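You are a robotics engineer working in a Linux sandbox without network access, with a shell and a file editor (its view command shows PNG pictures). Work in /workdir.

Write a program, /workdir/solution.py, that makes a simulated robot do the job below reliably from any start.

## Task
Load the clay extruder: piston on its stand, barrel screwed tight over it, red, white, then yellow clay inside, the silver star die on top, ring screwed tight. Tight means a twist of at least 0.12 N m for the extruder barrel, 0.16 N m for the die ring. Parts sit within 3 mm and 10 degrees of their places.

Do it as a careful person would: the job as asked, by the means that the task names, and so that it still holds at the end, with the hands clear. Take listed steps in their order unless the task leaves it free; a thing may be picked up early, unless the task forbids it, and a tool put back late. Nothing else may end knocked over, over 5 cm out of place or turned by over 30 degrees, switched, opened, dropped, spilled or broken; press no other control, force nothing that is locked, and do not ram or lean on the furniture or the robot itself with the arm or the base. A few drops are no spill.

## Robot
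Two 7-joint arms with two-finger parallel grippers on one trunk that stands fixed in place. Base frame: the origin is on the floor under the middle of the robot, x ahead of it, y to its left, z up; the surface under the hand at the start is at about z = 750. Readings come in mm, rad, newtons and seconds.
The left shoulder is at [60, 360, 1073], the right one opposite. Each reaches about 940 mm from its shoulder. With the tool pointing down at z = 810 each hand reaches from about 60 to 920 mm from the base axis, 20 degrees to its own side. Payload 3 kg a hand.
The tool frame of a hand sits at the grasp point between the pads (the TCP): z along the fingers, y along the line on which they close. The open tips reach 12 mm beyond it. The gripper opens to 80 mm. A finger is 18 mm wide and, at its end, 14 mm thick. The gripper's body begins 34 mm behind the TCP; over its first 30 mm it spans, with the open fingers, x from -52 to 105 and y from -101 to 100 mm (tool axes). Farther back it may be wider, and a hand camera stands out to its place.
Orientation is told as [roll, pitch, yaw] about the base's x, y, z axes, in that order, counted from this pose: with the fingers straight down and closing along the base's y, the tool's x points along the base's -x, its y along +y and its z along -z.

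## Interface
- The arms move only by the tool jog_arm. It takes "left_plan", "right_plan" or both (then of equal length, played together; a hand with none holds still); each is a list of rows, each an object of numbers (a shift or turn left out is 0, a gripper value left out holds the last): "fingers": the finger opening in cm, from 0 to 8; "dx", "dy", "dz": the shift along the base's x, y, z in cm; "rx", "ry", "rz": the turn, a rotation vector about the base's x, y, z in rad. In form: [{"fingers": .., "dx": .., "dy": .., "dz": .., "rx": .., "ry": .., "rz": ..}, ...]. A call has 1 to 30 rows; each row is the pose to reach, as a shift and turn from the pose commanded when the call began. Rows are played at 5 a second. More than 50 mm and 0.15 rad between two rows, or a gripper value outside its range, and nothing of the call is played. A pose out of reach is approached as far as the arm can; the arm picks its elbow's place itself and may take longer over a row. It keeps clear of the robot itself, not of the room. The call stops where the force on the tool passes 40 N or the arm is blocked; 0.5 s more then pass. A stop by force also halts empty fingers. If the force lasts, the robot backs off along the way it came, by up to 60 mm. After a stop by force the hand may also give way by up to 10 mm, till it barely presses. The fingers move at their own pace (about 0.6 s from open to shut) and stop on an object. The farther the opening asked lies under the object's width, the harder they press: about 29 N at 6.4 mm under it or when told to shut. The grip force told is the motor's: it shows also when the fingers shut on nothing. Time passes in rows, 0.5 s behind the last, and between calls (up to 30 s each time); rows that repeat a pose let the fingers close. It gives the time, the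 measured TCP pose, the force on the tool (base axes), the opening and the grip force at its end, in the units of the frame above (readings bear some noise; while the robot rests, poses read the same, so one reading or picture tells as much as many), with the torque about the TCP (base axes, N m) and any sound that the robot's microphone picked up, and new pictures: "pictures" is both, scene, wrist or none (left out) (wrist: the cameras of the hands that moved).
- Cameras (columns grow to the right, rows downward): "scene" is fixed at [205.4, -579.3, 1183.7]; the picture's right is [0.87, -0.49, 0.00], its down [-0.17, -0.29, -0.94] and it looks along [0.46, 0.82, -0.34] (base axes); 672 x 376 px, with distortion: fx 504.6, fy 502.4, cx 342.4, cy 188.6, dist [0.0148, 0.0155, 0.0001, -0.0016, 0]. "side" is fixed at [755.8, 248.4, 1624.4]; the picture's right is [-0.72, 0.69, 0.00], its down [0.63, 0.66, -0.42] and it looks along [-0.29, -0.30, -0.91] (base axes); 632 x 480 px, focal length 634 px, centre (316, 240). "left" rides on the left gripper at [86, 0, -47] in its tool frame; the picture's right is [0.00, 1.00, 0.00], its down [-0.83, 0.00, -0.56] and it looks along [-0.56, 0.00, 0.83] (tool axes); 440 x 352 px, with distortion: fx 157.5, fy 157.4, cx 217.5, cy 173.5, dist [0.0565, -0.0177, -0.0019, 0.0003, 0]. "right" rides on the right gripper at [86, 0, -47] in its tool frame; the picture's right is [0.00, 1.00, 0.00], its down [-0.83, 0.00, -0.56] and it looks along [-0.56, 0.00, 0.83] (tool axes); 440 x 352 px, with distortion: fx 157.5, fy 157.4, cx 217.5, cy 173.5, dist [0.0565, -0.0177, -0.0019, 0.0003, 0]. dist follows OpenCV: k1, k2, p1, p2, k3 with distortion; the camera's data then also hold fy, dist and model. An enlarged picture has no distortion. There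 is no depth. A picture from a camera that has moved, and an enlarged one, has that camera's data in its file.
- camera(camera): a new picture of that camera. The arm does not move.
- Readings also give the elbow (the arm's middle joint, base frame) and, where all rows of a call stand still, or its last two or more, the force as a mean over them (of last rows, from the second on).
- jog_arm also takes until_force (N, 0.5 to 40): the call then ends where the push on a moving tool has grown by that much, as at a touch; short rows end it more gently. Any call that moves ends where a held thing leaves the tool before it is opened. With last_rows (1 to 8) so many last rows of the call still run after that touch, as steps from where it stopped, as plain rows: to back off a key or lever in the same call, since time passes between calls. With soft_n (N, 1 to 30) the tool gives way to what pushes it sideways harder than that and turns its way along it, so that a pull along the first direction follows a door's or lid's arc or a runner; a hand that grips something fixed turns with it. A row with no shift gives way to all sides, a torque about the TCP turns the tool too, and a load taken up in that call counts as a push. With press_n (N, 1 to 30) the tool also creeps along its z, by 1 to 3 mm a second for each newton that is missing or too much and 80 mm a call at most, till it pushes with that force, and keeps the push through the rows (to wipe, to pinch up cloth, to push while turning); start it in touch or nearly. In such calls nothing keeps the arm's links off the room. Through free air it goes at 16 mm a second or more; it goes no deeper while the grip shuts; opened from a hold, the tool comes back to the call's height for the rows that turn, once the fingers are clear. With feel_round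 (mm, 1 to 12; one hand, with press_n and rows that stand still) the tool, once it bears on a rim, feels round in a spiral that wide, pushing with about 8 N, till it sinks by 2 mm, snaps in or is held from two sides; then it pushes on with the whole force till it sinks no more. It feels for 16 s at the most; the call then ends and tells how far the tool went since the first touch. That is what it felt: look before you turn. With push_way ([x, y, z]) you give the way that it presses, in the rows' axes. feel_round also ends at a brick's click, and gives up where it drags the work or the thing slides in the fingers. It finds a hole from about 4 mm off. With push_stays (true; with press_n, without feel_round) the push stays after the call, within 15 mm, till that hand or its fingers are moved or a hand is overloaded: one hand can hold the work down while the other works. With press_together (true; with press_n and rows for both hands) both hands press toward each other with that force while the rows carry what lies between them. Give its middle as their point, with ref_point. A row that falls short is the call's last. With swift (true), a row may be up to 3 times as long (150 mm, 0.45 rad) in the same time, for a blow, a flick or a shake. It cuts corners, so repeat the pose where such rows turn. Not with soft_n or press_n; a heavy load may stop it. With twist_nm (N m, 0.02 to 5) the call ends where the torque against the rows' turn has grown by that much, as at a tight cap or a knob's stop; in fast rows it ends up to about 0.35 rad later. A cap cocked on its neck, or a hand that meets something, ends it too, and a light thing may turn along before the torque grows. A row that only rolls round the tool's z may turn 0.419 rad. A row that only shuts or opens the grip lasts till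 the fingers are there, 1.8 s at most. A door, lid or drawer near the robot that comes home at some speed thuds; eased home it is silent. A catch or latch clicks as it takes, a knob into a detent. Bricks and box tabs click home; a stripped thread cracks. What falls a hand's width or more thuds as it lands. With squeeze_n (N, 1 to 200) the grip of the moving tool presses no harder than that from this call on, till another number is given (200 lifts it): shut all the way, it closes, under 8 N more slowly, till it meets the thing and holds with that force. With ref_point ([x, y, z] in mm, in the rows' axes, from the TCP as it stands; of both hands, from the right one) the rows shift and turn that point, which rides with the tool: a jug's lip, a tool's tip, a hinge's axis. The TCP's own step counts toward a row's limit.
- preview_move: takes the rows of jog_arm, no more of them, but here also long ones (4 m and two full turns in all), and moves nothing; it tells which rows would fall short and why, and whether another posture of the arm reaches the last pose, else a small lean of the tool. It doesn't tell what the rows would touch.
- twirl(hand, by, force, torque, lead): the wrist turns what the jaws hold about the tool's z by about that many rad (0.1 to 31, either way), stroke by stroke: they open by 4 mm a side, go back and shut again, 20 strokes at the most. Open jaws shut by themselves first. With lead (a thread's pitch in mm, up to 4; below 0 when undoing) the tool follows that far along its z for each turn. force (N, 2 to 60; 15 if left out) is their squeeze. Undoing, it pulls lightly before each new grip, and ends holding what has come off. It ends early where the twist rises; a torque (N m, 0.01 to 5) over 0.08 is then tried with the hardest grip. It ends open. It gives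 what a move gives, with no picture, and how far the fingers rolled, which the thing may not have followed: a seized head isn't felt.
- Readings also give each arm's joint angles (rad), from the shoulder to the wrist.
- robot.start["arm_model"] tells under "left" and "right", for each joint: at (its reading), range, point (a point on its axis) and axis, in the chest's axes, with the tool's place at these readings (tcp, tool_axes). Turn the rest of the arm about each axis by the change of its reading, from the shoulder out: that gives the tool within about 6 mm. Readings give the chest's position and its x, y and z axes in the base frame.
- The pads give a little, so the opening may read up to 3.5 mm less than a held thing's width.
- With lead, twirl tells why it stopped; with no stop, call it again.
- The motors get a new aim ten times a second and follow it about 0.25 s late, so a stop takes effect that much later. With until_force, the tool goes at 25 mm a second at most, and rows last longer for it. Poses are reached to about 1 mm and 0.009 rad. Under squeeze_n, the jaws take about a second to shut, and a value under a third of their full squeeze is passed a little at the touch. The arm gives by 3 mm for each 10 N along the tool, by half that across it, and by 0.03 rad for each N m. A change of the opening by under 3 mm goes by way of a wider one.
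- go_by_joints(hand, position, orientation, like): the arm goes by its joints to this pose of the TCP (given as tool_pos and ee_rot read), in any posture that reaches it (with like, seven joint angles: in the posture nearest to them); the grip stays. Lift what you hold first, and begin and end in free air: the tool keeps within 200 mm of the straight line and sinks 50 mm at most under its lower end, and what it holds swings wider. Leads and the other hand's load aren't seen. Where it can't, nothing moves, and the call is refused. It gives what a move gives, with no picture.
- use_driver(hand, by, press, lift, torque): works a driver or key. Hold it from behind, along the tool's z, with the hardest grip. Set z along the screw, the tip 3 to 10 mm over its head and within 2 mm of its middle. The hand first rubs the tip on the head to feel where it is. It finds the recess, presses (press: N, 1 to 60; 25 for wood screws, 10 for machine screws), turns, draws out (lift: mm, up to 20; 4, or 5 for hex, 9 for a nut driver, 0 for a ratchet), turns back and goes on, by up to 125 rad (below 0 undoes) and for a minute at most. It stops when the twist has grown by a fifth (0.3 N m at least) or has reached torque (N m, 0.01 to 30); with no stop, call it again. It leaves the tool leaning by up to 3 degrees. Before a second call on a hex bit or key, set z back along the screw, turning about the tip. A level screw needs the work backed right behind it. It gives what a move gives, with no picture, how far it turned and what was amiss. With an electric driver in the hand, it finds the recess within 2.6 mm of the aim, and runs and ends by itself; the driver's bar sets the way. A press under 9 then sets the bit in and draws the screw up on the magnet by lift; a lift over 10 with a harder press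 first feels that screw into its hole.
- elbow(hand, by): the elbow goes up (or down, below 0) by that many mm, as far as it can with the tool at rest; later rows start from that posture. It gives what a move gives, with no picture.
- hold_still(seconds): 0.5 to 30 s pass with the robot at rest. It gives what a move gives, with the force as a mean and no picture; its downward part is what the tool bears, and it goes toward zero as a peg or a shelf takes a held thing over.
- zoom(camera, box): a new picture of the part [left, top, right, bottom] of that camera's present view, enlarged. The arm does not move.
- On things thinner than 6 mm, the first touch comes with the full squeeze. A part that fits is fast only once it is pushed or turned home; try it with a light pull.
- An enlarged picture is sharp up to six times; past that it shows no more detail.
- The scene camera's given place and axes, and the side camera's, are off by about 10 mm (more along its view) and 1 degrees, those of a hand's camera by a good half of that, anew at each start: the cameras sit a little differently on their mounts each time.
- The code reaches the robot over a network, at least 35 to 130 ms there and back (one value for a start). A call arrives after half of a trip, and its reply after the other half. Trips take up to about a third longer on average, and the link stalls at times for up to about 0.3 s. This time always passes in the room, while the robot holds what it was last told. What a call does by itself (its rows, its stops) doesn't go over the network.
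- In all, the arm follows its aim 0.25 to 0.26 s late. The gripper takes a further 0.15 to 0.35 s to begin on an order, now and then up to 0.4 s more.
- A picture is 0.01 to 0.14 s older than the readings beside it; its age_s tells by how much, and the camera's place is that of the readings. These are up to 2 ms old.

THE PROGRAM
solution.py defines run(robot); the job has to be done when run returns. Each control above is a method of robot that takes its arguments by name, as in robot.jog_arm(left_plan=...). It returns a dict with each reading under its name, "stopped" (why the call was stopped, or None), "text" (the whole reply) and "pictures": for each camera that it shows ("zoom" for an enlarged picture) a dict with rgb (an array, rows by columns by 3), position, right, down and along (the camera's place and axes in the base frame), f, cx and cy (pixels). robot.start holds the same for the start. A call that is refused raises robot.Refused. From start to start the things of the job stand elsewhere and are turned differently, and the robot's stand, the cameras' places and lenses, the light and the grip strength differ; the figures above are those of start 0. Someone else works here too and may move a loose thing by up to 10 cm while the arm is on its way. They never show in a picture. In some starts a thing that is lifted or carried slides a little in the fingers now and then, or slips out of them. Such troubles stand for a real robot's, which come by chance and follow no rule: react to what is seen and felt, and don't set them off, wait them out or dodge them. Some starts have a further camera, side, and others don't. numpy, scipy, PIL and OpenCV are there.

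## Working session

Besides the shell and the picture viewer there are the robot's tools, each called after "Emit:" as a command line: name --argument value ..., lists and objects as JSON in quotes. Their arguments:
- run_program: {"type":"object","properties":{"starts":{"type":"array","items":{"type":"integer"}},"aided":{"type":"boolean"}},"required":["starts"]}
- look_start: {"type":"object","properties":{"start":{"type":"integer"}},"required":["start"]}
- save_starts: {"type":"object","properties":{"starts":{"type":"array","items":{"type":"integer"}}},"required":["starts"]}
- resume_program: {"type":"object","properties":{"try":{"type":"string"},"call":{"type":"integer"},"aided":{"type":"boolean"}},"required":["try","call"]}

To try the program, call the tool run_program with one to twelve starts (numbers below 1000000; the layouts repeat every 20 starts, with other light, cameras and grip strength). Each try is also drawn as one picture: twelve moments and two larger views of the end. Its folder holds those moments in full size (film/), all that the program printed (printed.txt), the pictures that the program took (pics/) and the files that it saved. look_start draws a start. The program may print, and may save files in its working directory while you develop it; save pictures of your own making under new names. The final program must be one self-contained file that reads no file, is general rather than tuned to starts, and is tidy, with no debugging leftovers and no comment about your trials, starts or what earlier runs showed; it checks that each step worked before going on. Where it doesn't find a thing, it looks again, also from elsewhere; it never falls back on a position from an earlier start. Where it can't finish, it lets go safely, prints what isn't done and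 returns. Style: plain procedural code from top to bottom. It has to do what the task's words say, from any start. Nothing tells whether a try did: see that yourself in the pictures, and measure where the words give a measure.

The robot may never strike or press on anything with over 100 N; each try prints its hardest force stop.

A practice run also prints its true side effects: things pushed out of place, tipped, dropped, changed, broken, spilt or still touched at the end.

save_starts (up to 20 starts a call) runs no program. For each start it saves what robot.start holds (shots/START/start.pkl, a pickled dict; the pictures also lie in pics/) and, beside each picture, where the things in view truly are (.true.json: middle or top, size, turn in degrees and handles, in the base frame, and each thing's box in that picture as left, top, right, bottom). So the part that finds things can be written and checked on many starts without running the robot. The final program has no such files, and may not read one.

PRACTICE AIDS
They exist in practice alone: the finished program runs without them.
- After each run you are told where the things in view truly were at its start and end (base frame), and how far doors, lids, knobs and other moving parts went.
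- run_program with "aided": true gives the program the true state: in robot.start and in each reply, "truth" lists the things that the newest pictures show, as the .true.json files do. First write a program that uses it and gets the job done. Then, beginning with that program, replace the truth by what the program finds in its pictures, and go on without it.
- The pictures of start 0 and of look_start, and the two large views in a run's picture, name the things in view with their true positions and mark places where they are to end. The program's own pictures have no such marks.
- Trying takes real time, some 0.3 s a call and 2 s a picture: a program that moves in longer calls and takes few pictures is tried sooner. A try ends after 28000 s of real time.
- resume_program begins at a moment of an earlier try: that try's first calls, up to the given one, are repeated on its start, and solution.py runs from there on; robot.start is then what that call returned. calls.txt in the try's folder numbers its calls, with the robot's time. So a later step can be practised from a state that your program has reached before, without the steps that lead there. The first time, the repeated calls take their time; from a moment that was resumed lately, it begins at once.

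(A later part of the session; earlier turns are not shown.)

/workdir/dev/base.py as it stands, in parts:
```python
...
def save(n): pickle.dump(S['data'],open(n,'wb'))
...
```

Emit:
run_program --starts '[100,101,102,103,104,105,106,107,108,109]' --aided false

```text
start 100: the program ran to its end; ended at 431 s after 249 calls; force stops 0; side effects: none; picture: runs/031_start100/film.png
truly, at the start (base frame, mm): piston middle [739.0, 104.0, 766.0], turned 81.0 degrees; clay slug middle [601.0, 109.0, 767.0], turned -100.0 degrees; clay slug middle [594.0, -111.0, 767.0], turned -56.0 degrees; clay slug middle [664.0, 182.0, 767.0], turned -147.0 degrees; star die middle [698.0, -138.0, 770.0], turned -134.0 degrees; extruder barrel middle [597.0, 32.0, 798.0], turned -24.0 degrees; die ring middle [599.0, 188.0, 766.0], turned -43.0 degrees; notebook middle [615.0, 385.0, 756.0], turned 7.0 degrees; square die middle [635.0, -148.0, 770.0], turned -90.0 degrees; extruder stand middle [705.0, 20.0, 809.0], turned -90.0 degrees; clay work board middle [670.0, 20.0, 754.0], turned -90.0 degrees; microfibre cloth middle [865.0, 218.0, 761.0], its own corners [[789.0, 301.0, 753.0], [785.0, 291.0, 759.0], [773.0, 286.0, 762.0], [795.0, 302.0, 770.0]], 27% lying open
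truly, at the end (base frame, mm): piston middle [701.0, 19.0, 859.0], turned 76.0 degrees; clay slug middle [700.0, 20.0, 874.0], turned -114.0 degrees; clay slug middle [700.0, 19.0, 890.0], turned -67.0 degrees; clay slug middle [700.0, 19.0, 906.0], turned -147.0 degrees; star die middle [700.0, 19.0, 928.0], turned -126.0 degrees; extruder barrel middle [701.0, 19.0, 884.0], turned -99.0 degrees; die ring middle [701.0, 19.0, 922.0], turned -61.0 degrees; notebook middle [615.0, 385.0, 756.0], turned 7.0 degrees; scale tare key middle [778.0, -418.0, 772.0], slid to -0.0 (shut 0.0, open 2.0); scale power key middle [781.0, -324.0, 772.0], slid to -0.0 (shut 0.0, open 2.0); square die middle [635.0, -149.0, 770.0], turned -90.0 degrees; unbaked clay toadstool middle [850.0, 400.0, 782.0], turned -70.0 degrees; digital scale middle [848.0, -373.0, 762.0], turned -92.0 degrees; baking tile middle [850.0, 400.0, 753.0], turned -87.0 degrees
truly, parts that move: scale tare key slides from 0 (shut) to 2 (open) mm: -0 at the start, -0 to -0 on the way, -0 at the end; scale power key slides from 0 (shut) to 2 (open) mm: -0 at the start, -0 to -0 on the way, -0 at the end; top pedestal drawer slides from 0 (shut) to 455 (open) mm: 0 at the start, 0 to 0 on the way, 0 at the end
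Setback with the barrel: stopped in row 8 (left hand): the held thing left the tool; the commanded pose is now the measured one
The extruder is loaded.

start 101: the program ran to its end; ended at 372 s after 220 calls; force stops 0; side effects: none; picture: runs/031_start101/film.png
truly, at the start (base frame, mm): piston middle [605.0, -49.0, 766.0], turned -86.0 degrees; clay slug middle [658.0, -124.0, 767.0], turned -112.0 degrees; clay slug middle [592.0, -124.0, 767.0], turned -20.0 degrees; clay slug middle [606.0, 15.0, 767.0], turned -6.0 degrees; star die middle [678.0, -174.0, 770.0], turned -72.0 degrees; extruder barrel middle [666.0, 84.0, 798.0], turned 104.0 degrees; die ring middle [744.0, 96.0, 766.0], turned -4.0 degrees; square die middle [635.0, -198.0, 770.0], turned -90.0 degrees; extruder stand middle [705.0, -30.0, 809.0], turned -90.0 degrees; clay work board middle [670.0, -30.0, 754.0], turned -90.0 degrees; notebook middle [615.0, 335.0, 756.0], turned 7.0 degrees; microfibre cloth middle [865.0, 168.0, 761.0], its own corners [[789.0, 251.0, 753.0], [785.0, 241.0, 759.0], [773.0, 236.0, 762.0], [795.0, 252.0, 770.0]], 27% lying open; scale power key middle [781.0, -374.0, 772.0], slid to -0.0 (shut 0.0, open 2.0); unbaked clay toadstool middle [850.0, 350.0, 782.0], turned -70.0 degrees
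truly, at the end (base frame, mm): piston middle [700.0, -31.0, 859.0], turned -18.0 degrees; clay slug middle [700.0, -32.0, 874.0], turned -97.0 degrees; clay slug middle [700.0, -30.0, 890.0], turned -3.0 degrees; clay slug middle [699.0, -31.0, 906.0], turned -3.0 degrees; star die middle [700.0, -31.0, 928.0], turned -71.0 degrees; extruder barrel middle [700.0, -31.0, 884.0], turned 99.0 degrees; die ring middle [700.0, -31.0, 922.0], turned -22.0 degrees; notebook middle [615.0, 335.0, 756.0], turned 7.0 degrees; square die middle [635.0, -199.0, 770.0], turned -90.0 degrees; scale power key middle [781.0, -374.0, 772.0], slid to -0.0 (shut 0.0, open 2.0); scale tare key middle [778.0, -468.0, 772.0], slid to -0.0 (shut 0.0, open 2.0); unbaked clay toadstool middle [850.0, 350.0, 782.0], turned -70.0 degrees; digital scale middle [848.0, -423.0, 762.0], turned -92.0 degrees; baking tile middle [850.0, 350.0, 753.0], turned -87.0 degrees
truly, parts that move: scale power key slides from 0 (shut) to 2 (open) mm: -0 at the start, -0 to -0 on the way, -0 at the end; top pedestal drawer slides from 0 (shut) to 455 (open) mm: 0 at the start, 0 to 0 on the way, 0 at the end; scale tare key slides from 0 (shut) to 2 (open) mm: -0 at the start, -0 to -0 on the way, -0 at the end
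Setback with the piston: the piston is not on its seat
The extruder is loaded.

start 102: the program ran to its end; ended at 819 s after 418 calls; force stops 0; side effects: none; picture: runs/031_start102/film.png
truly, at the start (base frame, mm): piston middle [593.0, 148.0, 766.0], turned 100.0 degrees; clay slug middle [676.0, 139.0, 767.0], turned -142.0 degrees; clay slug middle [610.0, 23.0, 767.0], turned -144.0 degrees; clay slug middle [720.0, -151.0, 767.0], turned -83.0 degrees; star die middle [621.0, -83.0, 770.0], turned -16.0 degrees; extruder barrel middle [723.0, 131.0, 798.0], turned -112.0 degrees; die ring middle [609.0, 87.0, 766.0], turned 12.0 degrees; notebook middle [615.0, 385.0, 756.0], turned 7.0 degrees; square die middle [635.0, -148.0, 770.0], turned -90.0 degrees; extruder stand middle [705.0, 20.0, 809.0], turned -90.0 degrees; unbaked clay toadstool middle [850.0, 400.0, 782.0], turned -70.0 degrees; microfibre cloth middle [865.0, 218.0, 761.0], its own corners [[789.0, 301.0, 753.0], [785.0, 291.0, 759.0], [773.0, 286.0, 762.0], [795.0, 302.0, 770.0]], 27% lying open; clay work board middle [670.0, 20.0, 754.0], turned -90.0 degrees; baking tile middle [850.0, 400.0, 753.0], turned -87.0 degrees
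truly, at the end (base frame, mm): piston middle [701.0, 19.0, 859.0], turned -63.0 degrees; clay slug middle [700.0, 19.0, 874.0], turned -143.0 degrees; clay slug middle [701.0, 19.0, 890.0], turned -156.0 degrees; clay slug middle [701.0, 19.0, 906.0], turned -99.0 degrees; star die middle [701.0, 19.0, 928.0], turned -1.0 degrees; extruder barrel middle [701.0, 19.0, 884.0], turned -113.0 degrees; die ring middle [701.0, 19.0, 922.0], turned -40.0 degrees; notebook middle [615.0, 385.0, 756.0], turned 7.0 degrees; scale tare key middle [778.0, -418.0, 772.0], slid to -0.0 (shut 0.0, open 2.0); scale power key middle [781.0, -324.0, 772.0], slid to -0.0 (shut 0.0, open 2.0); square die middle [636.0, -148.0, 770.0], turned -90.0 degrees; unbaked clay toadstool middle [850.0, 400.0, 782.0], turned -70.0 degrees; digital scale middle [848.0, -373.0, 762.0], turned -92.0 degrees; baking tile middle [850.0, 400.0, 753.0], turned -87.0 degrees
truly, parts that move: scale tare key slides from 0 (shut) to 2 (open) mm: -0 at the start, -0 to -0 on the way, -0 at the end; scale power key slides from 0 (shut) to 2 (open) mm: -0 at the start, -0 to -0 on the way, -0 at the end; top pedestal drawer slides from 0 (shut) to 455 (open) mm: 0 at the start, 0 to 0 on the way, 0 at the end
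Setback with the piston: stopped in row 9 (left hand): the held thing left the tool; the commanded pose is now the measured one
Setback with the piston: the fingers are 0.0 mm apart
The extruder is loaded.

start 103: the program ran to its end; ended at 369 s after 212 calls; force stops 0; side effects: none; picture: runs/031_start103/film.png
truly, at the start (base frame, mm): piston middle [606.0, 47.0, 766.0], turned 68.0 degrees; clay slug middle [694.0, -71.0, 767.0], turned -12.0 degrees; clay slug middle [617.0, -11.0, 767.0], turned -164.0 degrees; clay slug middle [622.0, -70.0, 767.0], turned 131.0 degrees; star die middle [727.0, -128.0, 770.0], turned -158.0 degrees; extruder barrel middle [734.0, 170.0, 798.0], turned 36.0 degrees; die ring middle [668.0, 118.0, 766.0], turned 73.0 degrees; square die middle [635.0, -148.0, 770.0], turned -90.0 degrees; notebook middle [615.0, 385.0, 756.0], turned 7.0 degrees; extruder stand middle [705.0, 20.0, 809.0], turned -90.0 degrees; scale power key middle [781.0, -324.0, 772.0], slid to -0.0 (shut 0.0, open 2.0); unbaked clay toadstool middle [850.0, 400.0, 782.0], turned -70.0 degrees; clay work board middle [670.0, 20.0, 754.0], turned -90.0 degrees; baking tile middle [850.0, 400.0, 753.0], turned -87.0 degrees; microfibre cloth middle [865.0, 218.0, 761.0], its own corners [[789.0, 301.0, 753.0], [785.0, 291.0, 759.0], [773.0, 286.0, 762.0], [795.0, 302.0, 770.0]], 27% lying open; scale tare key middle [778.0, -418.0, 772.0], slid to -0.0 (shut 0.0, open 2.0)
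truly, at the end (base frame, mm): piston middle [700.0, 19.0, 859.0], turned 98.0 degrees; clay slug middle [700.0, 19.0, 874.0], turned 4.0 degrees; clay slug middle [700.0, 19.0, 890.0], turned -172.0 degrees; clay slug middle [701.0, 18.0, 906.0], turned 157.0 degrees; star die middle [700.0, 19.0, 928.0], turned -160.0 degrees; extruder barrel middle [700.0, 19.0, 884.0], turned 38.0 degrees; die ring middle [700.0, 19.0, 922.0], turned 44.0 degrees; notebook middle [615.0, 385.0, 756.0], turned 7.0 degrees; scale tare key middle [778.0, -418.0, 772.0], slid to -0.0 (shut 0.0, open 2.0); scale power key middle [781.0, -324.0, 772.0], slid to -0.0 (shut 0.0, open 2.0); square die middle [635.0, -148.0, 770.0], turned -90.0 degrees; unbaked clay toadstool middle [850.0, 400.0, 782.0], turned -70.0 degrees; digital scale middle [848.0, -373.0, 762.0], turned -92.0 degrees; baking tile middle [850.0, 400.0, 753.0], turned -87.0 degrees; catalyst bottle cap middle [900.0, -545.0, 854.0], turned -105.0 degrees
truly, parts that move: scale power key slides from 0 (shut) to 2 (open) mm: -0 at the start, -0 to -0 on the way, -0 at the end; scale tare key slides from 0 (shut) to 2 (open) mm: -0 at the start, -0 to -0 on the way, -0 at the end
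The extruder is loaded.

start 104: the program ran to its end; ended at 378 s after 219 calls; force stops 0; side effects: none; picture: runs/031_start104/film.png
truly, at the start (base frame, mm): piston middle [595.0, -129.0, 766.0], turned -85.0 degrees; clay slug middle [632.0, -3.0, 767.0], turned 18.0 degrees; clay slug middle [603.0, -45.0, 767.0], turned 32.0 degrees; clay slug middle [621.0, 39.0, 767.0], turned -145.0 degrees; star die middle [729.0, -156.0, 770.0], turned -122.0 degrees; extruder barrel middle [604.0, 103.0, 798.0], turned -85.0 degrees; die ring middle [670.0, 188.0, 766.0], turned -90.0 degrees; square die middle [635.0, -148.0, 770.0], turned -90.0 degrees; extruder stand middle [705.0, 20.0, 809.0], turned -90.0 degrees; scale power key middle [781.0, -324.0, 772.0], slid to -0.0 (shut 0.0, open 2.0); clay work board middle [670.0, 20.0, 754.0], turned -90.0 degrees; scale tare key middle [778.0, -418.0, 772.0], slid to -0.0 (shut 0.0, open 2.0); notebook middle [615.0, 385.0, 756.0], turned 7.0 degrees; digital scale middle [848.0, -373.0, 762.0], turned -92.0 degrees; microfibre cloth middle [865.0, 218.0, 761.0], its own corners [[789.0, 301.0, 753.0], [785.0, 291.0, 759.0], [773.0, 286.0, 762.0], [795.0, 302.0, 770.0]], 27% lying open
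truly, at the end (base frame, mm): piston middle [701.0, 19.0, 859.0], turned -85.0 degrees; clay slug middle [701.0, 18.0, 874.0], turned -13.0 degrees; clay slug middle [701.0, 20.0, 890.0], turned 74.0 degrees; clay slug middle [701.0, 19.0, 906.0], turned 128.0 degrees; star die middle [700.0, 18.0, 928.0], turned -119.0 degrees; extruder barrel middle [700.0, 19.0, 884.0], turned -108.0 degrees; die ring middle [700.0, 19.0, 922.0], turned -102.0 degrees; notebook middle [615.0, 385.0, 756.0], turned 7.0 degrees; scale tare key middle [778.0, -418.0, 772.0], slid to -0.0 (shut 0.0, open 2.0); scale power key middle [781.0, -324.0, 772.0], slid to -0.0 (shut 0.0, open 2.0); square die middle [635.0, -148.0, 770.0], turned -90.0 degrees; unbaked clay toadstool middle [850.0, 400.0, 782.0], turned -70.0 degrees; digital scale middle [848.0, -373.0, 762.0], turned -92.0 degrees; baking tile middle [850.0, 400.0, 753.0], turned -87.0 degrees; catalyst bottle cap middle [900.0, -545.0, 854.0], turned -105.0 degrees
truly, parts that move: scale power key slides from 0 (shut) to 2 (open) mm: -0 at the start, -0 to -0 on the way, -0 at the end; scale tare key slides from 0 (shut) to 2 (open) mm: -0 at the start, -0 to -0 on the way, -0 at the end; top pedestal drawer slides from 0 (shut) to 455 (open) mm: 0 at the start, 0 to 0 on the way, 0 at the end
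The extruder is loaded.

start 105: the program ran to its end; ended at 437 s after 247 calls; force stops 0; side effects: none; picture: runs/031_start105/film.png
truly, at the start (base frame, mm): piston middle [733.0, 173.0, 766.0], turned 6.0 degrees; clay slug middle [738.0, -150.0, 767.0], turned -81.0 degrees; clay slug middle [612.0, 34.0, 767.0], turned 57.0 degrees; clay slug middle [613.0, -7.0, 767.0], turned 9.0 degrees; star die middle [700.0, -148.0, 770.0], turned -90.0 degrees; extruder barrel middle [670.0, 132.0, 798.0], turned 77.0 degrees; die ring middle [607.0, 151.0, 766.0], turned 77.0 degrees; square die middle [635.0, -148.0, 770.0], turned -90.0 degrees; notebook middle [615.0, 385.0, 756.0], turned 7.0 degrees; extruder stand middle [705.0, 20.0, 809.0], turned -90.0 degrees; clay work board middle [670.0, 20.0, 754.0], turned -90.0 degrees; scale power key middle [781.0, -324.0, 772.0], slid to -0.0 (shut 0.0, open 2.0); scale tare key middle [778.0, -418.0, 772.0], slid to -0.0 (shut 0.0, open 2.0); unbaked clay toadstool middle [850.0, 400.0, 782.0], turned -70.0 degrees; microfibre cloth middle [865.0, 218.0, 761.0], its own corners [[789.0, 301.0, 753.0], [785.0, 291.0, 759.0], [773.0, 286.0, 762.0], [795.0, 302.0, 770.0]], 27% lying open; digital scale middle [848.0, -373.0, 762.0], turned -92.0 degrees
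truly, at the end (base frame, mm): piston middle [699.0, 19.0, 859.0], turned 65.0 degrees; clay slug middle [699.0, 20.0, 874.0], turned -94.0 degrees; clay slug middle [699.0, 20.0, 890.0], turned 56.0 degrees; clay slug middle [699.0, 20.0, 906.0], turned 13.0 degrees; star die middle [699.0, 19.0, 928.0], turned -123.0 degrees; extruder barrel middle [700.0, 19.0, 884.0], turned 78.0 degrees; die ring middle [700.0, 19.0, 922.0], turned 36.0 degrees; notebook middle [615.0, 385.0, 756.0], turned 7.0 degrees; scale tare key middle [778.0, -418.0, 772.0], slid to -0.0 (shut 0.0, open 2.0); scale power key middle [781.0, -324.0, 772.0], slid to -0.0 (shut 0.0, open 2.0); square die middle [635.0, -148.0, 770.0], turned -90.0 degrees; unbaked clay toadstool middle [850.0, 400.0, 782.0], turned -70.0 degrees; digital scale middle [848.0, -373.0, 762.0], turned -92.0 degrees; baking tile middle [850.0, 400.0, 753.0], turned -87.0 degrees
truly, parts that move: scale power key slides from 0 (shut) to 2 (open) mm: -0 at the start, -0 to -0 on the way, -0 at the end; scale tare key slides from 0 (shut) to 2 (open) mm: -0 at the start, -0 to -0 on the way, -0 at the end; top pedestal drawer slides from 0 (shut) to 455 (open) mm: 0 at the start, 0 to 0 on the way, 0 at the end
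Setback with the star die: stopped in row 8 (right hand): the held thing left the tool; the commanded pose is now the measured one
The extruder is loaded.

start 106: the program ran to its end; ended at 356 s after 209 calls; force stops 0; side effects: none; picture: runs/031_start106/film.png
truly, at the start (base frame, mm): piston middle [683.0, -246.0, 766.0], turned -39.0 degrees; clay slug middle [606.0, -141.0, 767.0], turned -127.0 degrees; clay slug middle [682.0, -195.0, 767.0], turned 69.0 degrees; clay slug middle [600.0, 42.0, 767.0], turned 8.0 degrees; star die middle [618.0, -28.0, 770.0], turned 69.0 degrees; extruder barrel middle [675.0, 31.0, 798.0], turned 40.0 degrees; die ring middle [635.0, 93.0, 766.0], turned 143.0 degrees; notebook middle [615.0, 285.0, 756.0], turned 7.0 degrees; square die middle [635.0, -248.0, 770.0], turned -90.0 degrees; extruder stand middle [705.0, -80.0, 809.0], turned -90.0 degrees; clay work board middle [670.0, -80.0, 754.0], turned -90.0 degrees; microfibre cloth middle [865.0, 118.0, 761.0], its own corners [[789.0, 201.0, 753.0], [785.0, 191.0, 759.0], [773.0, 186.0, 762.0], [795.0, 202.0, 770.0]], 27% lying open; unbaked clay toadstool middle [850.0, 300.0, 782.0], turned -70.0 degrees; baking tile middle [850.0, 300.0, 753.0], turned -87.0 degrees
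truly, at the end (base frame, mm): piston middle [699.0, -80.0, 859.0], turned -44.0 degrees; clay slug middle [698.0, -80.0, 874.0], turned -83.0 degrees; clay slug middle [699.0, -80.0, 890.0], turned 68.0 degrees; clay slug middle [698.0, -80.0, 906.0], turned 7.0 degrees; star die middle [699.0, -80.0, 928.0], turned 77.0 degrees; extruder barrel middle [699.0, -80.0, 884.0], turned 37.0 degrees; die ring middle [699.0, -80.0, 922.0], turned 125.0 degrees; notebook middle [615.0, 285.0, 756.0], turned 7.0 degrees; square die middle [635.0, -248.0, 770.0], turned -90.0 degrees; scale power key middle [781.0, -424.0, 772.0], slid to -0.0 (shut 0.0, open 2.0); scale tare key middle [778.0, -518.0, 772.0], slid to -0.0 (shut 0.0, open 2.0); unbaked clay toadstool middle [850.0, 300.0, 782.0], turned -70.0 degrees; digital scale middle [848.0, -473.0, 762.0], turned -92.0 degrees; baking tile middle [850.0, 300.0, 753.0], turned -87.0 degrees; extruder stand middle [704.0, -80.0, 809.0], turned -90.0 degrees; clay work board middle [670.0, -80.0, 754.0], turned -90.0 degrees
truly, parts that move: top pedestal drawer slides from 0 (shut) to 455 (open) mm: 0 at the start, 0 to 0 on the way, 0 at the end; scale power key slides from 0 (shut) to 2 (open) mm: -0 at the start, -0 to -0 on the way, -0 at the end; scale tare key slides from 0 (shut) to 2 (open) mm: -0 at the start, -0 to -0 on the way, -0 at the end
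The extruder is loaded.

start 107: the program ran to its end; ended at 438 s after 247 calls; force stops 0; side effects: none; picture: runs/031_start107/film.png
truly, at the start (base frame, mm): piston middle [678.0, 191.0, 766.0], turned -101.0 degrees; clay slug middle [625.0, -22.0, 767.0], turned 25.0 degrees; clay slug middle [742.0, -72.0, 767.0], turned -111.0 degrees; clay slug middle [696.0, -142.0, 767.0], turned 35.0 degrees; star die middle [628.0, 66.0, 770.0], turned 162.0 degrees; extruder barrel middle [660.0, -82.0, 798.0], turned 36.0 degrees; die ring middle [619.0, 188.0, 766.0], turned 25.0 degrees; square die middle [635.0, -148.0, 770.0], turned -90.0 degrees; notebook middle [615.0, 385.0, 756.0], turned 7.0 degrees; extruder stand middle [705.0, 20.0, 809.0], turned -90.0 degrees; clay work board middle [670.0, 20.0, 754.0], turned -90.0 degrees; unbaked clay toadstool middle [850.0, 400.0, 782.0], turned -70.0 degrees; microfibre cloth middle [865.0, 218.0, 761.0], its own corners [[789.0, 301.0, 753.0], [785.0, 291.0, 759.0], [773.0, 286.0, 762.0], [795.0, 302.0, 770.0]], 27% lying open; baking tile middle [850.0, 400.0, 753.0], turned -87.0 degrees; scale power key middle [781.0, -324.0, 772.0], slid to -0.0 (shut 0.0, open 2.0)
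truly, at the end (base frame, mm): piston middle [701.0, 20.0, 859.0], turned -97.0 degrees; clay slug middle [701.0, 19.0, 874.0], turned 10.0 degrees; clay slug middle [702.0, 19.0, 890.0], turned -111.0 degrees; clay slug middle [702.0, 20.0, 906.0], turned 63.0 degrees; star die middle [701.0, 19.0, 928.0], turned 67.0 degrees; extruder barrel middle [701.0, 20.0, 884.0], turned 54.0 degrees; die ring middle [701.0, 20.0, 922.0], turned 7.0 degrees; notebook middle [615.0, 385.0, 756.0], turned 7.0 degrees; scale tare key middle [778.0, -418.0, 772.0], slid to -0.0 (shut 0.0, open 2.0); scale power key middle [781.0, -324.0, 772.0], slid to -0.0 (shut 0.0, open 2.0); square die middle [635.0, -148.0, 770.0], turned -90.0 degrees; unbaked clay toadstool middle [850.0, 400.0, 782.0], turned -70.0 degrees; digital scale middle [848.0, -373.0, 762.0], turned -92.0 degrees; baking tile middle [850.0, 400.0, 753.0], turned -87.0 degrees; catalyst bottle cap middle [900.0, -545.0, 854.0], turned -105.0 degrees
truly, parts that move: scale power key slides from 0 (shut) to 2 (open) mm: -0 at the start, -0 to -0 on the way, -0 at the end; scale tare key slides from 0 (shut) to 2 (open) mm: -0 at the start, -0 to -0 on the way, -0 at the end; top pedestal drawer slides from 0 (shut) to 455 (open) mm: 0 at the start, 0 to 0 on the way, 0 at the end
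Setback with the yellow clay: the yellow clay is not as it was seen
The extruder is loaded.

start 108: the program ran to its end; ended at 433 s after 246 calls; force stops 0; side effects: none; picture: runs/031_start108/film.png
truly, at the start (base frame, mm): piston middle [593.0, 76.0, 766.0], turned -132.0 degrees; clay slug middle [725.0, -135.0, 767.0], turned -90.0 degrees; clay slug middle [624.0, -86.0, 767.0], turned 104.0 degrees; clay slug middle [595.0, -219.0, 767.0], turned -59.0 degrees; star die middle [742.0, -189.0, 770.0], turned 144.0 degrees; extruder barrel middle [729.0, 95.0, 798.0], turned -22.0 degrees; die ring middle [607.0, -19.0, 766.0], turned -155.0 degrees; square die middle [635.0, -198.0, 770.0], turned -90.0 degrees; notebook middle [615.0, 335.0, 756.0], turned 7.0 degrees; extruder stand middle [705.0, -30.0, 809.0], turned -90.0 degrees; clay work board middle [670.0, -30.0, 754.0], turned -90.0 degrees; scale power key middle [781.0, -374.0, 772.0], slid to -0.0 (shut 0.0, open 2.0)
truly, at the end (base frame, mm): piston middle [701.0, -31.0, 859.0], turned -59.0 degrees; clay slug middle [702.0, -32.0, 874.0], turned -82.0 degrees; clay slug middle [702.0, -31.0, 890.0], turned -147.0 degrees; clay slug middle [702.0, -31.0, 906.0], turned -92.0 degrees; star die middle [702.0, -31.0, 928.0], turned 145.0 degrees; extruder barrel middle [702.0, -31.0, 884.0], turned -22.0 degrees; die ring middle [702.0, -31.0, 922.0], turned -158.0 degrees; notebook middle [615.0, 335.0, 756.0], turned 7.0 degrees; square die middle [636.0, -198.0, 770.0], turned -90.0 degrees; scale power key middle [781.0, -374.0, 772.0], slid to -0.0 (shut 0.0, open 2.0); unbaked clay toadstool middle [850.0, 350.0, 782.0], turned -70.0 degrees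; digital scale middle [848.0, -423.0, 762.0], turned -92.0 degrees; baking tile middle [850.0, 350.0, 753.0], turned -87.0 degrees
truly, parts that move: scale power key slides from 0 (shut) to 2 (open) mm: -0 at the start, -0 to -0 on the way, -0 at the end; top pedestal drawer slides from 0 (shut) to 455 (open) mm: 0 at the start, 0 to 0 on the way, 0 at the end; middle pedestal drawer slides from 0 (shut) to 455 (open) mm: 0 at the start, 0 to 0 on the way, 0 at the end
Setback with the piston: the piston is not as it was seen
The extruder is loaded.

start 109: the program ran to its end; ended at 383 s after 218 calls; force stops 0; side effects: none; picture: runs/031_start109/film.png
truly, at the start (base frame, mm): piston middle [685.0, -162.0, 766.0], turned -71.0 degrees; clay slug middle [729.0, 141.0, 767.0], turned -3.0 degrees; clay slug middle [683.0, -110.0, 767.0], turned -87.0 degrees; clay slug middle [598.0, -10.0, 767.0], turned 124.0 degrees; star die middle [630.0, -95.0, 770.0], turned 35.0 degrees; extruder barrel middle [602.0, 53.0, 798.0], turned 20.0 degrees; die ring middle [618.0, 200.0, 766.0], turned -115.0 degrees; scale power key middle [781.0, -324.0, 772.0], slid to -0.0 (shut 0.0, open 2.0); square die middle [635.0, -148.0, 770.0], turned -90.0 degrees; scale tare key middle [778.0, -418.0, 772.0], slid to -0.0 (shut 0.0, open 2.0); notebook middle [615.0, 385.0, 756.0], turned 7.0 degrees; digital scale middle [848.0, -373.0, 762.0], turned -92.0 degrees; extruder stand middle [705.0, 20.0, 809.0], turned -90.0 degrees; clay work board middle [670.0, 20.0, 754.0], turned -90.0 degrees; catalyst bottle middle [900.0, -545.0, 804.0], turned -105.0 degrees
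truly, at the end (base frame, mm): piston middle [702.0, 19.0, 859.0], turned -69.0 degrees; clay slug middle [702.0, 20.0, 874.0], turned 4.0 degrees; clay slug middle [702.0, 20.0, 890.0], turned -83.0 degrees; clay slug middle [702.0, 19.0, 906.0], turned 126.0 degrees; star die middle [702.0, 19.0, 928.0], turned 39.0 degrees; extruder barrel middle [702.0, 19.0, 884.0], turned 37.0 degrees; die ring middle [702.0, 19.0, 922.0], turned -126.0 degrees; notebook middle [615.0, 385.0, 756.0], turned 7.0 degrees; scale tare key middle [778.0, -418.0, 772.0], slid to -0.0 (shut 0.0, open 2.0); scale power key middle [781.0, -324.0, 772.0], slid to -0.0 (shut 0.0, open 2.0); square die middle [636.0, -148.0, 770.0], turned -90.0 degrees; unbaked clay toadstool middle [850.0, 400.0, 782.0], turned -70.0 degrees; digital scale middle [848.0, -373.0, 762.0], turned -92.0 degrees; baking tile middle [850.0, 400.0, 753.0], turned -87.0 degrees; catalyst bottle cap middle [900.0, -545.0, 854.0], turned -105.0 degrees
truly, parts that move: scale power key slides from 0 (shut) to 2 (open) mm: -0 at the start, -0 to -0 on the way, -0 at the end; scale tare key slides from 0 (shut) to 2 (open) mm: -0 at the start, -0 to -0 on the way, -0 at the end; top pedestal drawer slides from 0 (shut) to 455 (open) mm: 0 at the start, 0 to 0 on the way, 0 at the end
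The extruder is loaded.
```

View /workdir/runs/031_start102/film.png

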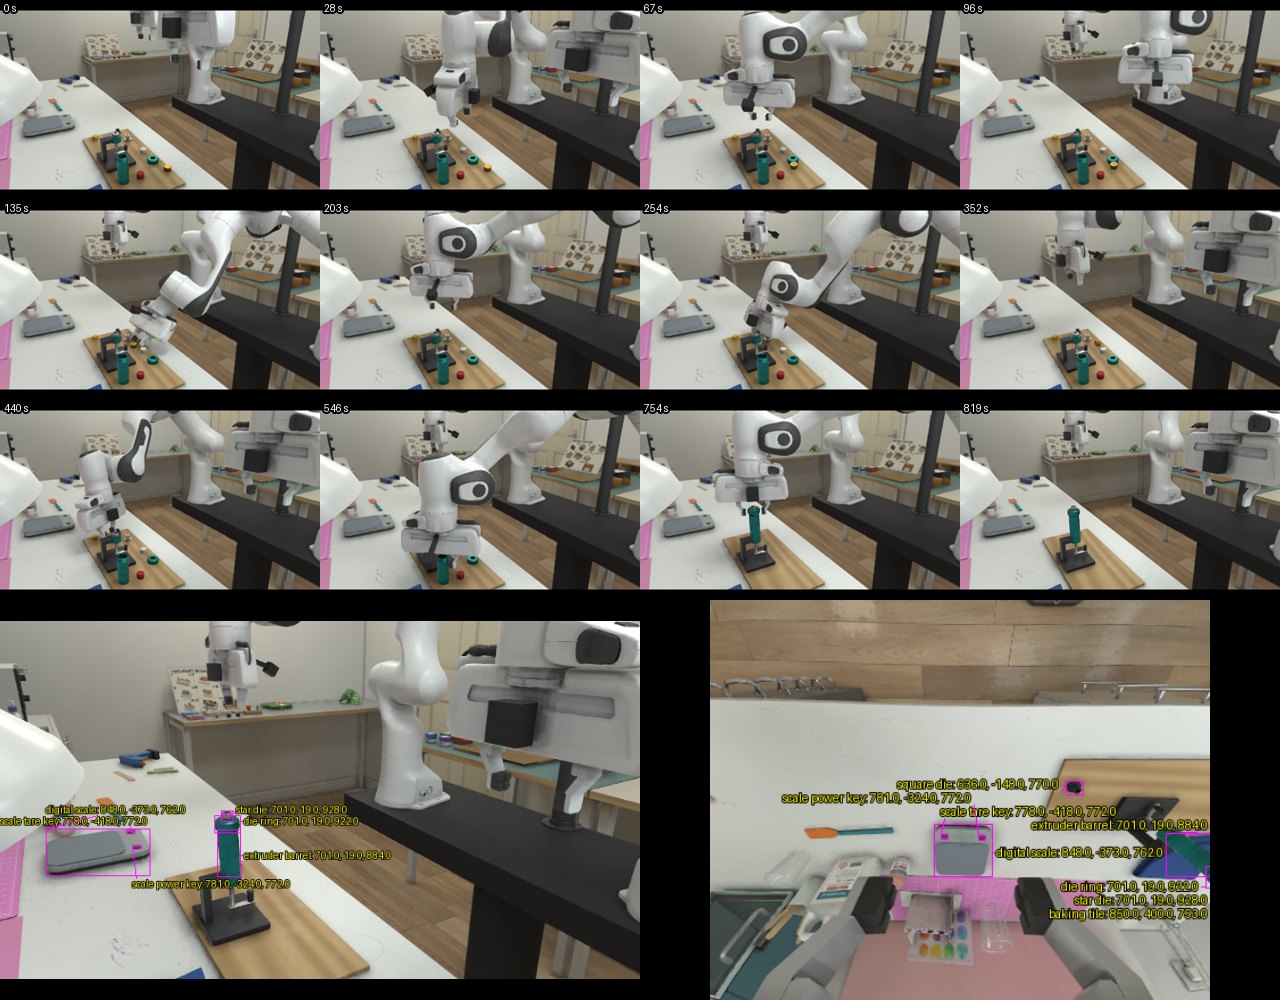

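```bash
cd /workdir; ls runs/031_start101 runs/031_start101/pics | head -80; sed -n 1,80p runs/031_start101/calls.txt | cut -c1-200; cat dev/multi.py
```

```text
runs/031_start101:
calls.txt
film
film.png
pics
printed.txt
solution.py

runs/031_start101/pics:
000_left.json
000_left.png
000_right.json
000_right.png
000_scene.json
000_scene.png
000_side.json
000_side.png
001_zoom.json
001_zoom.png
005_zoom.json
005_zoom.png
007_zoom.json
007_zoom.png
009_zoom.json
009_zoom.png
012_zoom.json
012_zoom.png
014_zoom.json
014_zoom.png
017_zoom.json
017_zoom.png
021_zoom.json
021_zoom.png
023_zoom.json
023_zoom.png
026_zoom.json
026_zoom.png
028_zoom.json
028_zoom.png
031_zoom.json
031_zoom.png
033_zoom.json
033_zoom.png
034_zoom.json
034_zoom.png
038_zoom.json
038_zoom.png
039_zoom.json
039_zoom.png
042_zoom.json
042_zoom.png
045_zoom.json
045_zoom.png
049_zoom.json
049_zoom.png
052_zoom.json
052_zoom.png
053_zoom.json
053_zoom.png
062_zoom.json
062_zoom.png
065_zoom.json
065_zoom.png
067_zoom.json
067_zoom.png
070_zoom.json
070_zoom.png
072_zoom.json
072_zoom.png
074_zoom.json
074_zoom.png
077_zoom.json
077_zoom.png
081_zoom.json
081_zoom.png
084_zoom.json
084_zoom.png
087_zoom.json
087_zoom.png
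090_zoom.json
1 0.1 s zoom
2 2.3 s jog_arm
3 6.5 s jog_arm
4 6.6 s zoom
5 7.9 s jog_arm
6 8.0 s zoom
7 9.8 s jog_arm
8 9.9 s zoom
9 13.8 s jog_arm
10 13.9 s zoom
11 15.7 s jog_arm
12 15.8 s zoom
13 19.6 s jog_arm
14 19.7 s zoom
15 23.4 s jog_arm
16 27.9 s jog_arm
17 27.9 s zoom
18 29.6 s jog_arm
19 29.6 s zoom
20 33.5 s jog_arm
21 33.5 s zoom
22 35.4 s jog_arm
23 35.5 s zoom
24 39.3 s jog_arm
25 39.4 s zoom
26 42.4 s jog_arm
27 42.5 s zoom
28 42.6 s zoom
29 45.2 s jog_arm
30 47.6 s jog_arm
31 47.7 s zoom
32 47.8 s zoom
33 53.8 s jog_arm
34 53.9 s zoom
35 55.6 s jog_arm
36 58.8 s jog_arm
37 58.9 s zoom
38 61.0 s jog_arm
39 62.4 s jog_arm
40 62.5 s zoom
41 66.5 s jog_arm
42 66.6 s zoom
43 66.9 s zoom
44 68.6 s jog_arm
45 69.6 s jog_arm
46 70.6 s jog_arm
47 71.6 s jog_arm
48 74.8 s jog_arm
49 77.0 s jog_arm
50 77.1 s zoom
51 79.0 s jog_arm
52 80.4 s jog_arm
53 80.5 s zoom
54 81.9 s jog_arm
55 82.0 s zoom
56 83.5 s jog_arm
57 83.6 s zoom
58 85.0 s jog_arm
59 85.2 s zoom
60 86.7 s jog_arm
61 86.8 s zoom
62 88.2 s jog_arm
63 88.3 s zoom
64 93.7 s jog_arm
65 97.9 s jog_arm
66 98.0 s zoom
67 99.5 s jog_arm
68 99.5 s zoom
69 102.9 s jog_arm
70 104.3 s jog_arm
71 104.4 s zoom
72 106.6 s jog_arm
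73 106.7 s zoom
74 107.0 s zoom
75 108.7 s jog_arm
76 113.3 s jog_arm
77 115.5 s jog_arm
78 115.6 s zoom
79 117.3 s jog_arm
80 120.5 s jog_arm
from tl import *
ims=[]
for a in sys.argv[1:]:
    run,ns=a.split(':'); D=load_run(run)
    for n in map(int,ns.split(',')):
        d=by_n(D,n); restore(d); v=rview(d); items=[]
        if d['fits']:
            w,shape,p,others,q,m=sorted(d['fits'],key=lambda f:-f[4]-(f[0]=='examine'))[0]; items=[(shape,p,others)]
        ims.append(draw(v,items,1,f"{run[4:]} {n} {d['where'][:20]}"))
sheet(ims,'/workdir/view/v.png',4)
```

```bash
cd /workdir; sed -n 1,6p runs/031_start101/printed.txt; python3 - <<'E'
from PIL import Image, ImageDraw
import glob,os
fs=[f'runs/031_start101/pics/{n:03d}_zoom.png' for n in (49,52,53,62,65,67,70,72,74,77,81,84)]
W,H=400,320
im=Image.new('RGB',(W*4,H*3))
for i,f in enumerate(fs):
    a=Image.open(f).convert('RGB').resize((W,H)); ImageDraw.Draw(a).text((4,4),os.path.basename(f),fill=(255,255,0)); im.paste(a,((i%4)*W,(i//4)*H))
im.save('view/v101.png')
E
```

```text
Setback with the piston: the piston is not on its seat
The extruder is loaded.
```

View /workdir/view/v101.png

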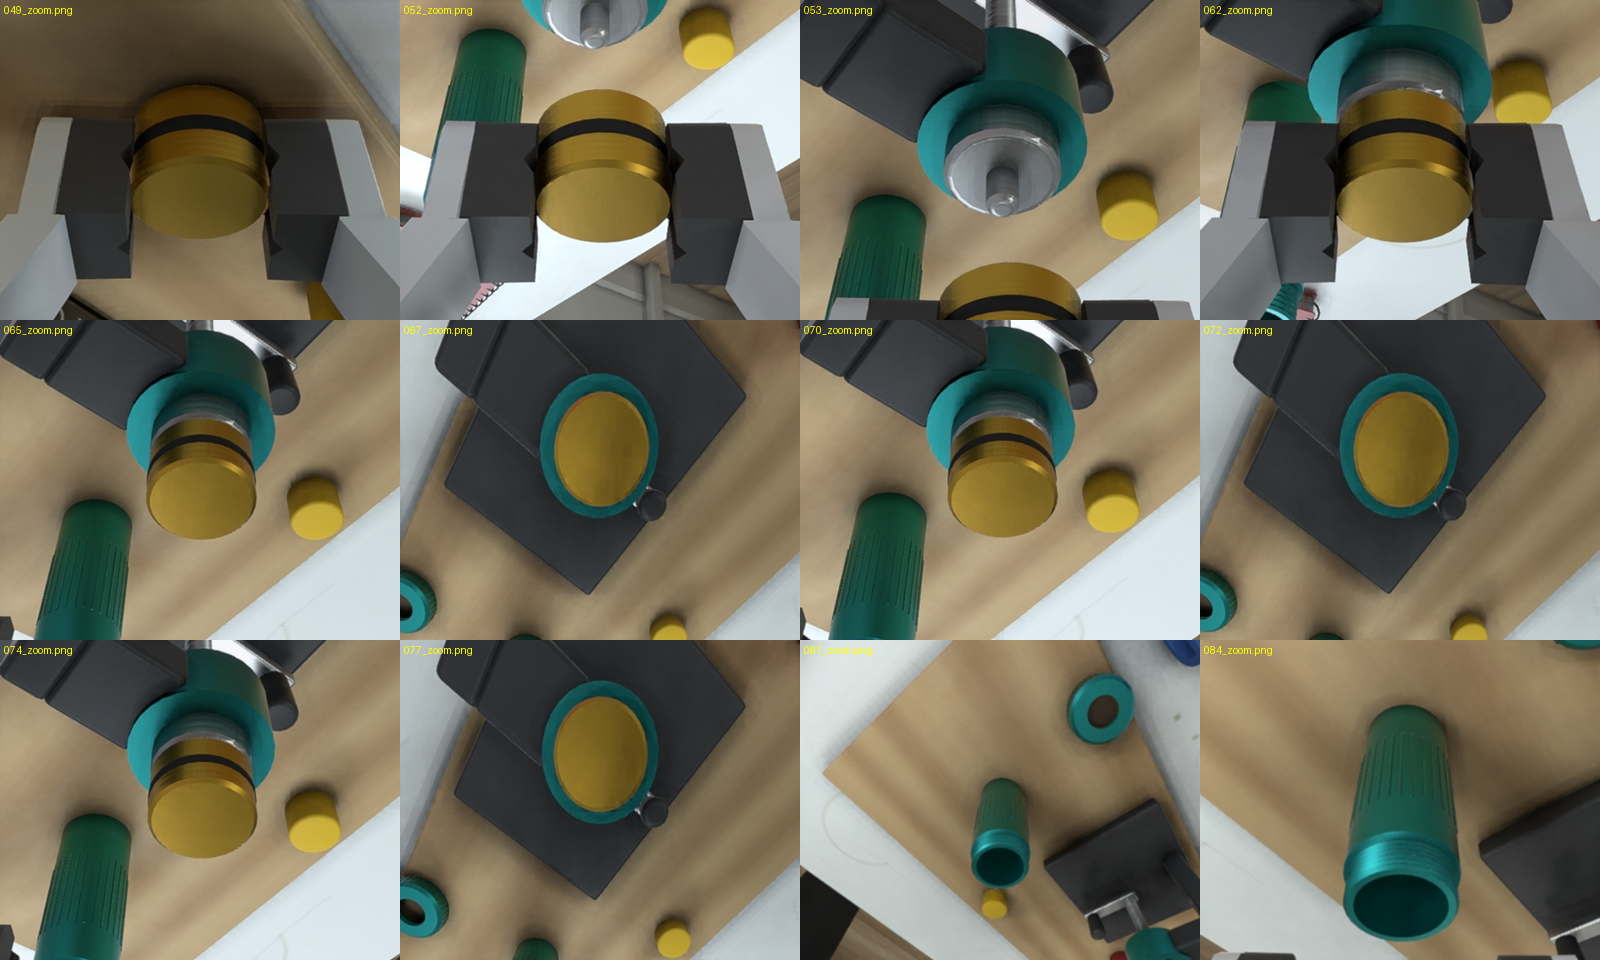

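```bash
cd /workdir; cat runs/031_start101/pics/065_zoom.json; echo; cat runs/031_start101/pics/000_left.json; echo; cat dev/tl.py; cat dev/debug.py
```

```text
{"position": [750.9, -99.1, 956.4], "right": [-0.792, -0.6105, -0.0019], "down": [-0.5056, 0.6542, 0.5625], "along": [-0.3422, 0.4464, -0.8268], "f": 710.6, "cx": 204.4, "cy": 101.3, "age_s": 0.077}
{"position": [497.7, 137.4, 1113.0], "right": [-0.0007, 1.0, 0.0003], "down": [0.8276, 0.0004, 0.5613], "along": [0.5613, 0.0007, -0.8276], "f": 157.5, "cx": 217.5, "cy": 173.5, "fy": 157.4, "dist": [0.0565, -0.0177, -0.0019, 0.0003, 0], "model": "radial", "age_s": 0.095}
import pickle,sys,os,glob,time
import cv2,numpy as np
np.set_printoptions(precision=2,suppress=True,linewidth=190)
HERE=os.path.dirname(os.path.abspath(__file__))
for f in sorted(glob.glob(HERE+'/src/*.py')): exec(compile(open(f).read(),f,'exec'))
def nominal():
    for h in SIDES: mounts[h]=(CAMERA_AT.copy(),CAMERA_AXES.copy())
nominal()
def oldview(d):
    v=make_view(d['hand'],d['pic'],np.array(d['pos']),Rot.from_euler('xyz',d['rot']).as_matrix()@TOOL_DOWN); v['rgb']=d['pic']['rgb']; v['name']=d['name']; return v
def draw(v,items,k=2,text=None,crop=None):
    im=cv2.resize(v['rgb'][:,:,::-1],None,fx=k,fy=k,interpolation=cv2.INTER_CUBIC)
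    for it in items:
        for u in outline(v,*it)[1]: cv2.circle(im,tuple(np.round(((u+.5)*k-.5)*16).astype(int)),12,(255,0,255),-1,cv2.LINE_AA,4)
    if text: cv2.putText(im,text,(3,15),0,0.5,(0,0,255),1)
    return im
def sheet(ims,out,cols):
    ims=list(ims)
    H=max(i.shape[0] for i in ims);W=max(i.shape[1] for i in ims)
    ims=[np.pad(i,((0,H-i.shape[0]),(0,W-i.shape[1]),(0,0))) for i in ims]
    while len(ims)%cols: ims.append(ims[0]*0)
    cv2.imwrite(out,np.vstack([np.hstack(ims[i:i+cols]) for i in range(0,len(ims),cols)]))
def load_run(name):
    return pickle.load(open(f'{HERE}/../runs/{name}/debug.pkl','rb'))
def restore(d):
    import copy
    world.clear(); world.update(copy.deepcopy(d['world'])); mounts.update(copy.deepcopy(d['mounts']))
def rview(d):
    pic=dict(d['pic'],rgb=cv2.imdecode(d['png'],1))
    v=make_view(d['hand'],pic,d['tcp'],d['tool']); v['rgb']=pic['rgb']; v['n']=d['n']; return v
def by_n(D,n): return [d for d in D['views'] if d['n']==n][0]
def show(run,ns,out='/workdir/view/v.png',k=1,cols=3,fits=True):
    D=load_run(run); ims=[]
    for n in ns:
        d=by_n(D,n); restore(d); v=rview(d); items=[]
        if fits and d['fits']:
            seen=set()
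            for w,shape,p,others,q,m in sorted(d['fits'],key=lambda f:-f[4]):
                key=shape['height']
                if key not in seen: seen.add(key); items.append((shape,p,others)); mounts.update(m)
        ims.append(draw(v,items,k,f"{n} {d['where'][:40]}"))
    sheet(ims,out,cols)
def brief(truth):
    return '; '.join(f"{t['name'].split()[-1] if 'die' not in t['name'] else t['name']} {np.round(t['centre'],1).tolist()}" for t in truth or [] if any(k in t['name'] for k in('piston','slug','die','barrel','stand')))
if __name__=='__main__':
    show(sys.argv[1],[int(a) for a in sys.argv[2].split(',')],k=float(sys.argv[3]) if len(sys.argv)>3 else 1,cols=int(sys.argv[4]) if len(sys.argv)>4 else 3,fits=len(sys.argv)<6)


# ======== development only ========
import pickle as _pk, time as _time, copy as _copy, sys as _sys, traceback as _tb
np.set_printoptions(precision=2,suppress=True,linewidth=200)
_LOG=open('log.txt','w'); _VIEWS=[]; _SNAP={}; _N=[0]; _T0=_time.time(); _pr=print
def _log(*a): _pr(*a,file=_LOG); _LOG.flush()
def print(*a):
    _log('PRINT',*a)
    if not str(a[0]).startswith('INSPECT'): _pr(f"[{_N[0]} {state['now'].get('time_s')}]",*a)
def _where():
    f=_sys._getframe(2); names=[]
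    while f:
        n=f.f_code.co_name
        if n not in('play','attempt','move','run','_run','<module>','_call','_look','_fit','<genexpr>','<listcomp>','load','fit_part','_wrapped') and f.f_globals is globals(): names.append(n)
        f=f.f_back
    return '<'.join(names[:3])
_call0=call
def _call(name,**kw):
    r=_call0(name,**kw); _N[0]+=1
    if name=='jog_arm':
        h='left' if 'left_plan' in kw else 'right'; n=state['now']
        opts={k:v for k,v in kw.items() if not k.endswith('_plan')}
        heard=[l[:160] for l in r['text'].split('\n') if 'heard' in l or 'out of reach' in l]
        _log(_N[0],n['time_s'],_where(),h[0].upper(),len(kw[h+'_plan']),kw[h+'_plan'][0].get('fingers',''),opts or '','pos',n[h+'_tool_pos'],'rot',n[h+'_ee_rot'],'F',r.get(h+'_mean force',n[h+'_force']),'M',n[h+'_moment'],'w',n[h+'_width'],n[h+'_finger_force'],'j',np.round(n[h+'_joint angles'],1).tolist(),(r['stopped'] or '')[:110],*heard)
    elif name!='zoom': _log(_N[0],name,kw,r['text'][:300].replace('\n',' | '))
    return r
call=_call
_mv0=make_view
def make_view(hand,picture,tcp,tool):
    v=_mv0(hand,picture,tcp,tool); v['n']=_N[0]
    _VIEWS.append(dict(n=_N[0],hand=hand,tcp=tcp,tool=tool,where=_where(),png=cv2.imencode('.png',picture['rgb'])[1],pic={k:x for k,x in picture.items() if k!='rgb'},world=_copy.deepcopy(world),mounts=_copy.deepcopy(mounts),width=state['now'][hand+'_width'],truth=state['now'].get('truth'),fits=[]))
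    return v
_fit0=fit
def _fit(views,shape,pose,spread,search,others=(),calibrate=False):
    p,q=_fit0(views,shape,pose,spread,search,others,calibrate); w=_where()
    if 'identify' not in w and 'sight' not in w and 'examine' not in w:
        _log('     fit',[v['n'] for v in views],w,'at',p[0],'d',p[0]-pose[0],'tilt',np.degrees(p[1][:2,2]),'q',round(q,2))
        if calibrate: m=mounts[views[0]['hand']]; _log('     mount',m[0],Rot.from_matrix(CAMERA_AXES.T@m[1]).as_rotvec()*1000)
        for v in views:
            for d in _VIEWS:
                if d['n']==v['n']: d['fits'].append((w,shape,p,list(others),q,_copy.deepcopy(mounts)))
    return p,q
fit=_fit
_id0=identify
def identify(*a,**k):
    r=_id0(*a,**k); _log('     identify',{n:(p[0].round(1).tolist(),round(float(p[1][2,2]),2)) for n,p in r.items()}); return r
_ex0=examine
def examine(views,shape,spot,others=()):
    q,p=_ex0(views,shape,spot,others); _log('     examine',[v['n'] for v in views],'at',p[0],'axis',p[1][:,2],'q',round(q,2))
    for d in _VIEWS:
        if d['n'] in [v['n'] for v in views]: d['fits'].append(('examine',shape,p,list(others),q,_copy.deepcopy(mounts)))
    return q,p
_st0=study
def study(name,spot):
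    p=_st0(name,spot); _log('     STUDY',name,spot.round(0),'->',None if p is None else (on_axis(p,PARTS[name]['height']/2).round(1),p[1][:,2])); return p
_hs0=height_over_seat
def height_over_seat(views,name):
    r=_hs0(views,name); _log('     SEAT',name,r); return r
_load0=load
def load(name):
    _SNAP[name]=dict(n=_N[0],world=_copy.deepcopy(world),mounts=_copy.deepcopy(mounts),aims=_copy.deepcopy(aims),state={k:v for k,v in state.items() if k not in('robot','now')},now={k:v for k,v in state['now'].items() if k!='pictures'})
    _log('======',name,'call',_N[0],'wall',round(_time.time()-_T0)); return _load0(name)
_run0=run
def run(robot):
    try: _run0(robot)
    except Exception: _pr(_tb.format_exc()); _log(_tb.format_exc())
    finally:
        _log('wall',round(_time.time()-_T0)); _pk.dump(dict(views=_VIEWS,snap=_SNAP),open('debug.pkl','wb'))
```

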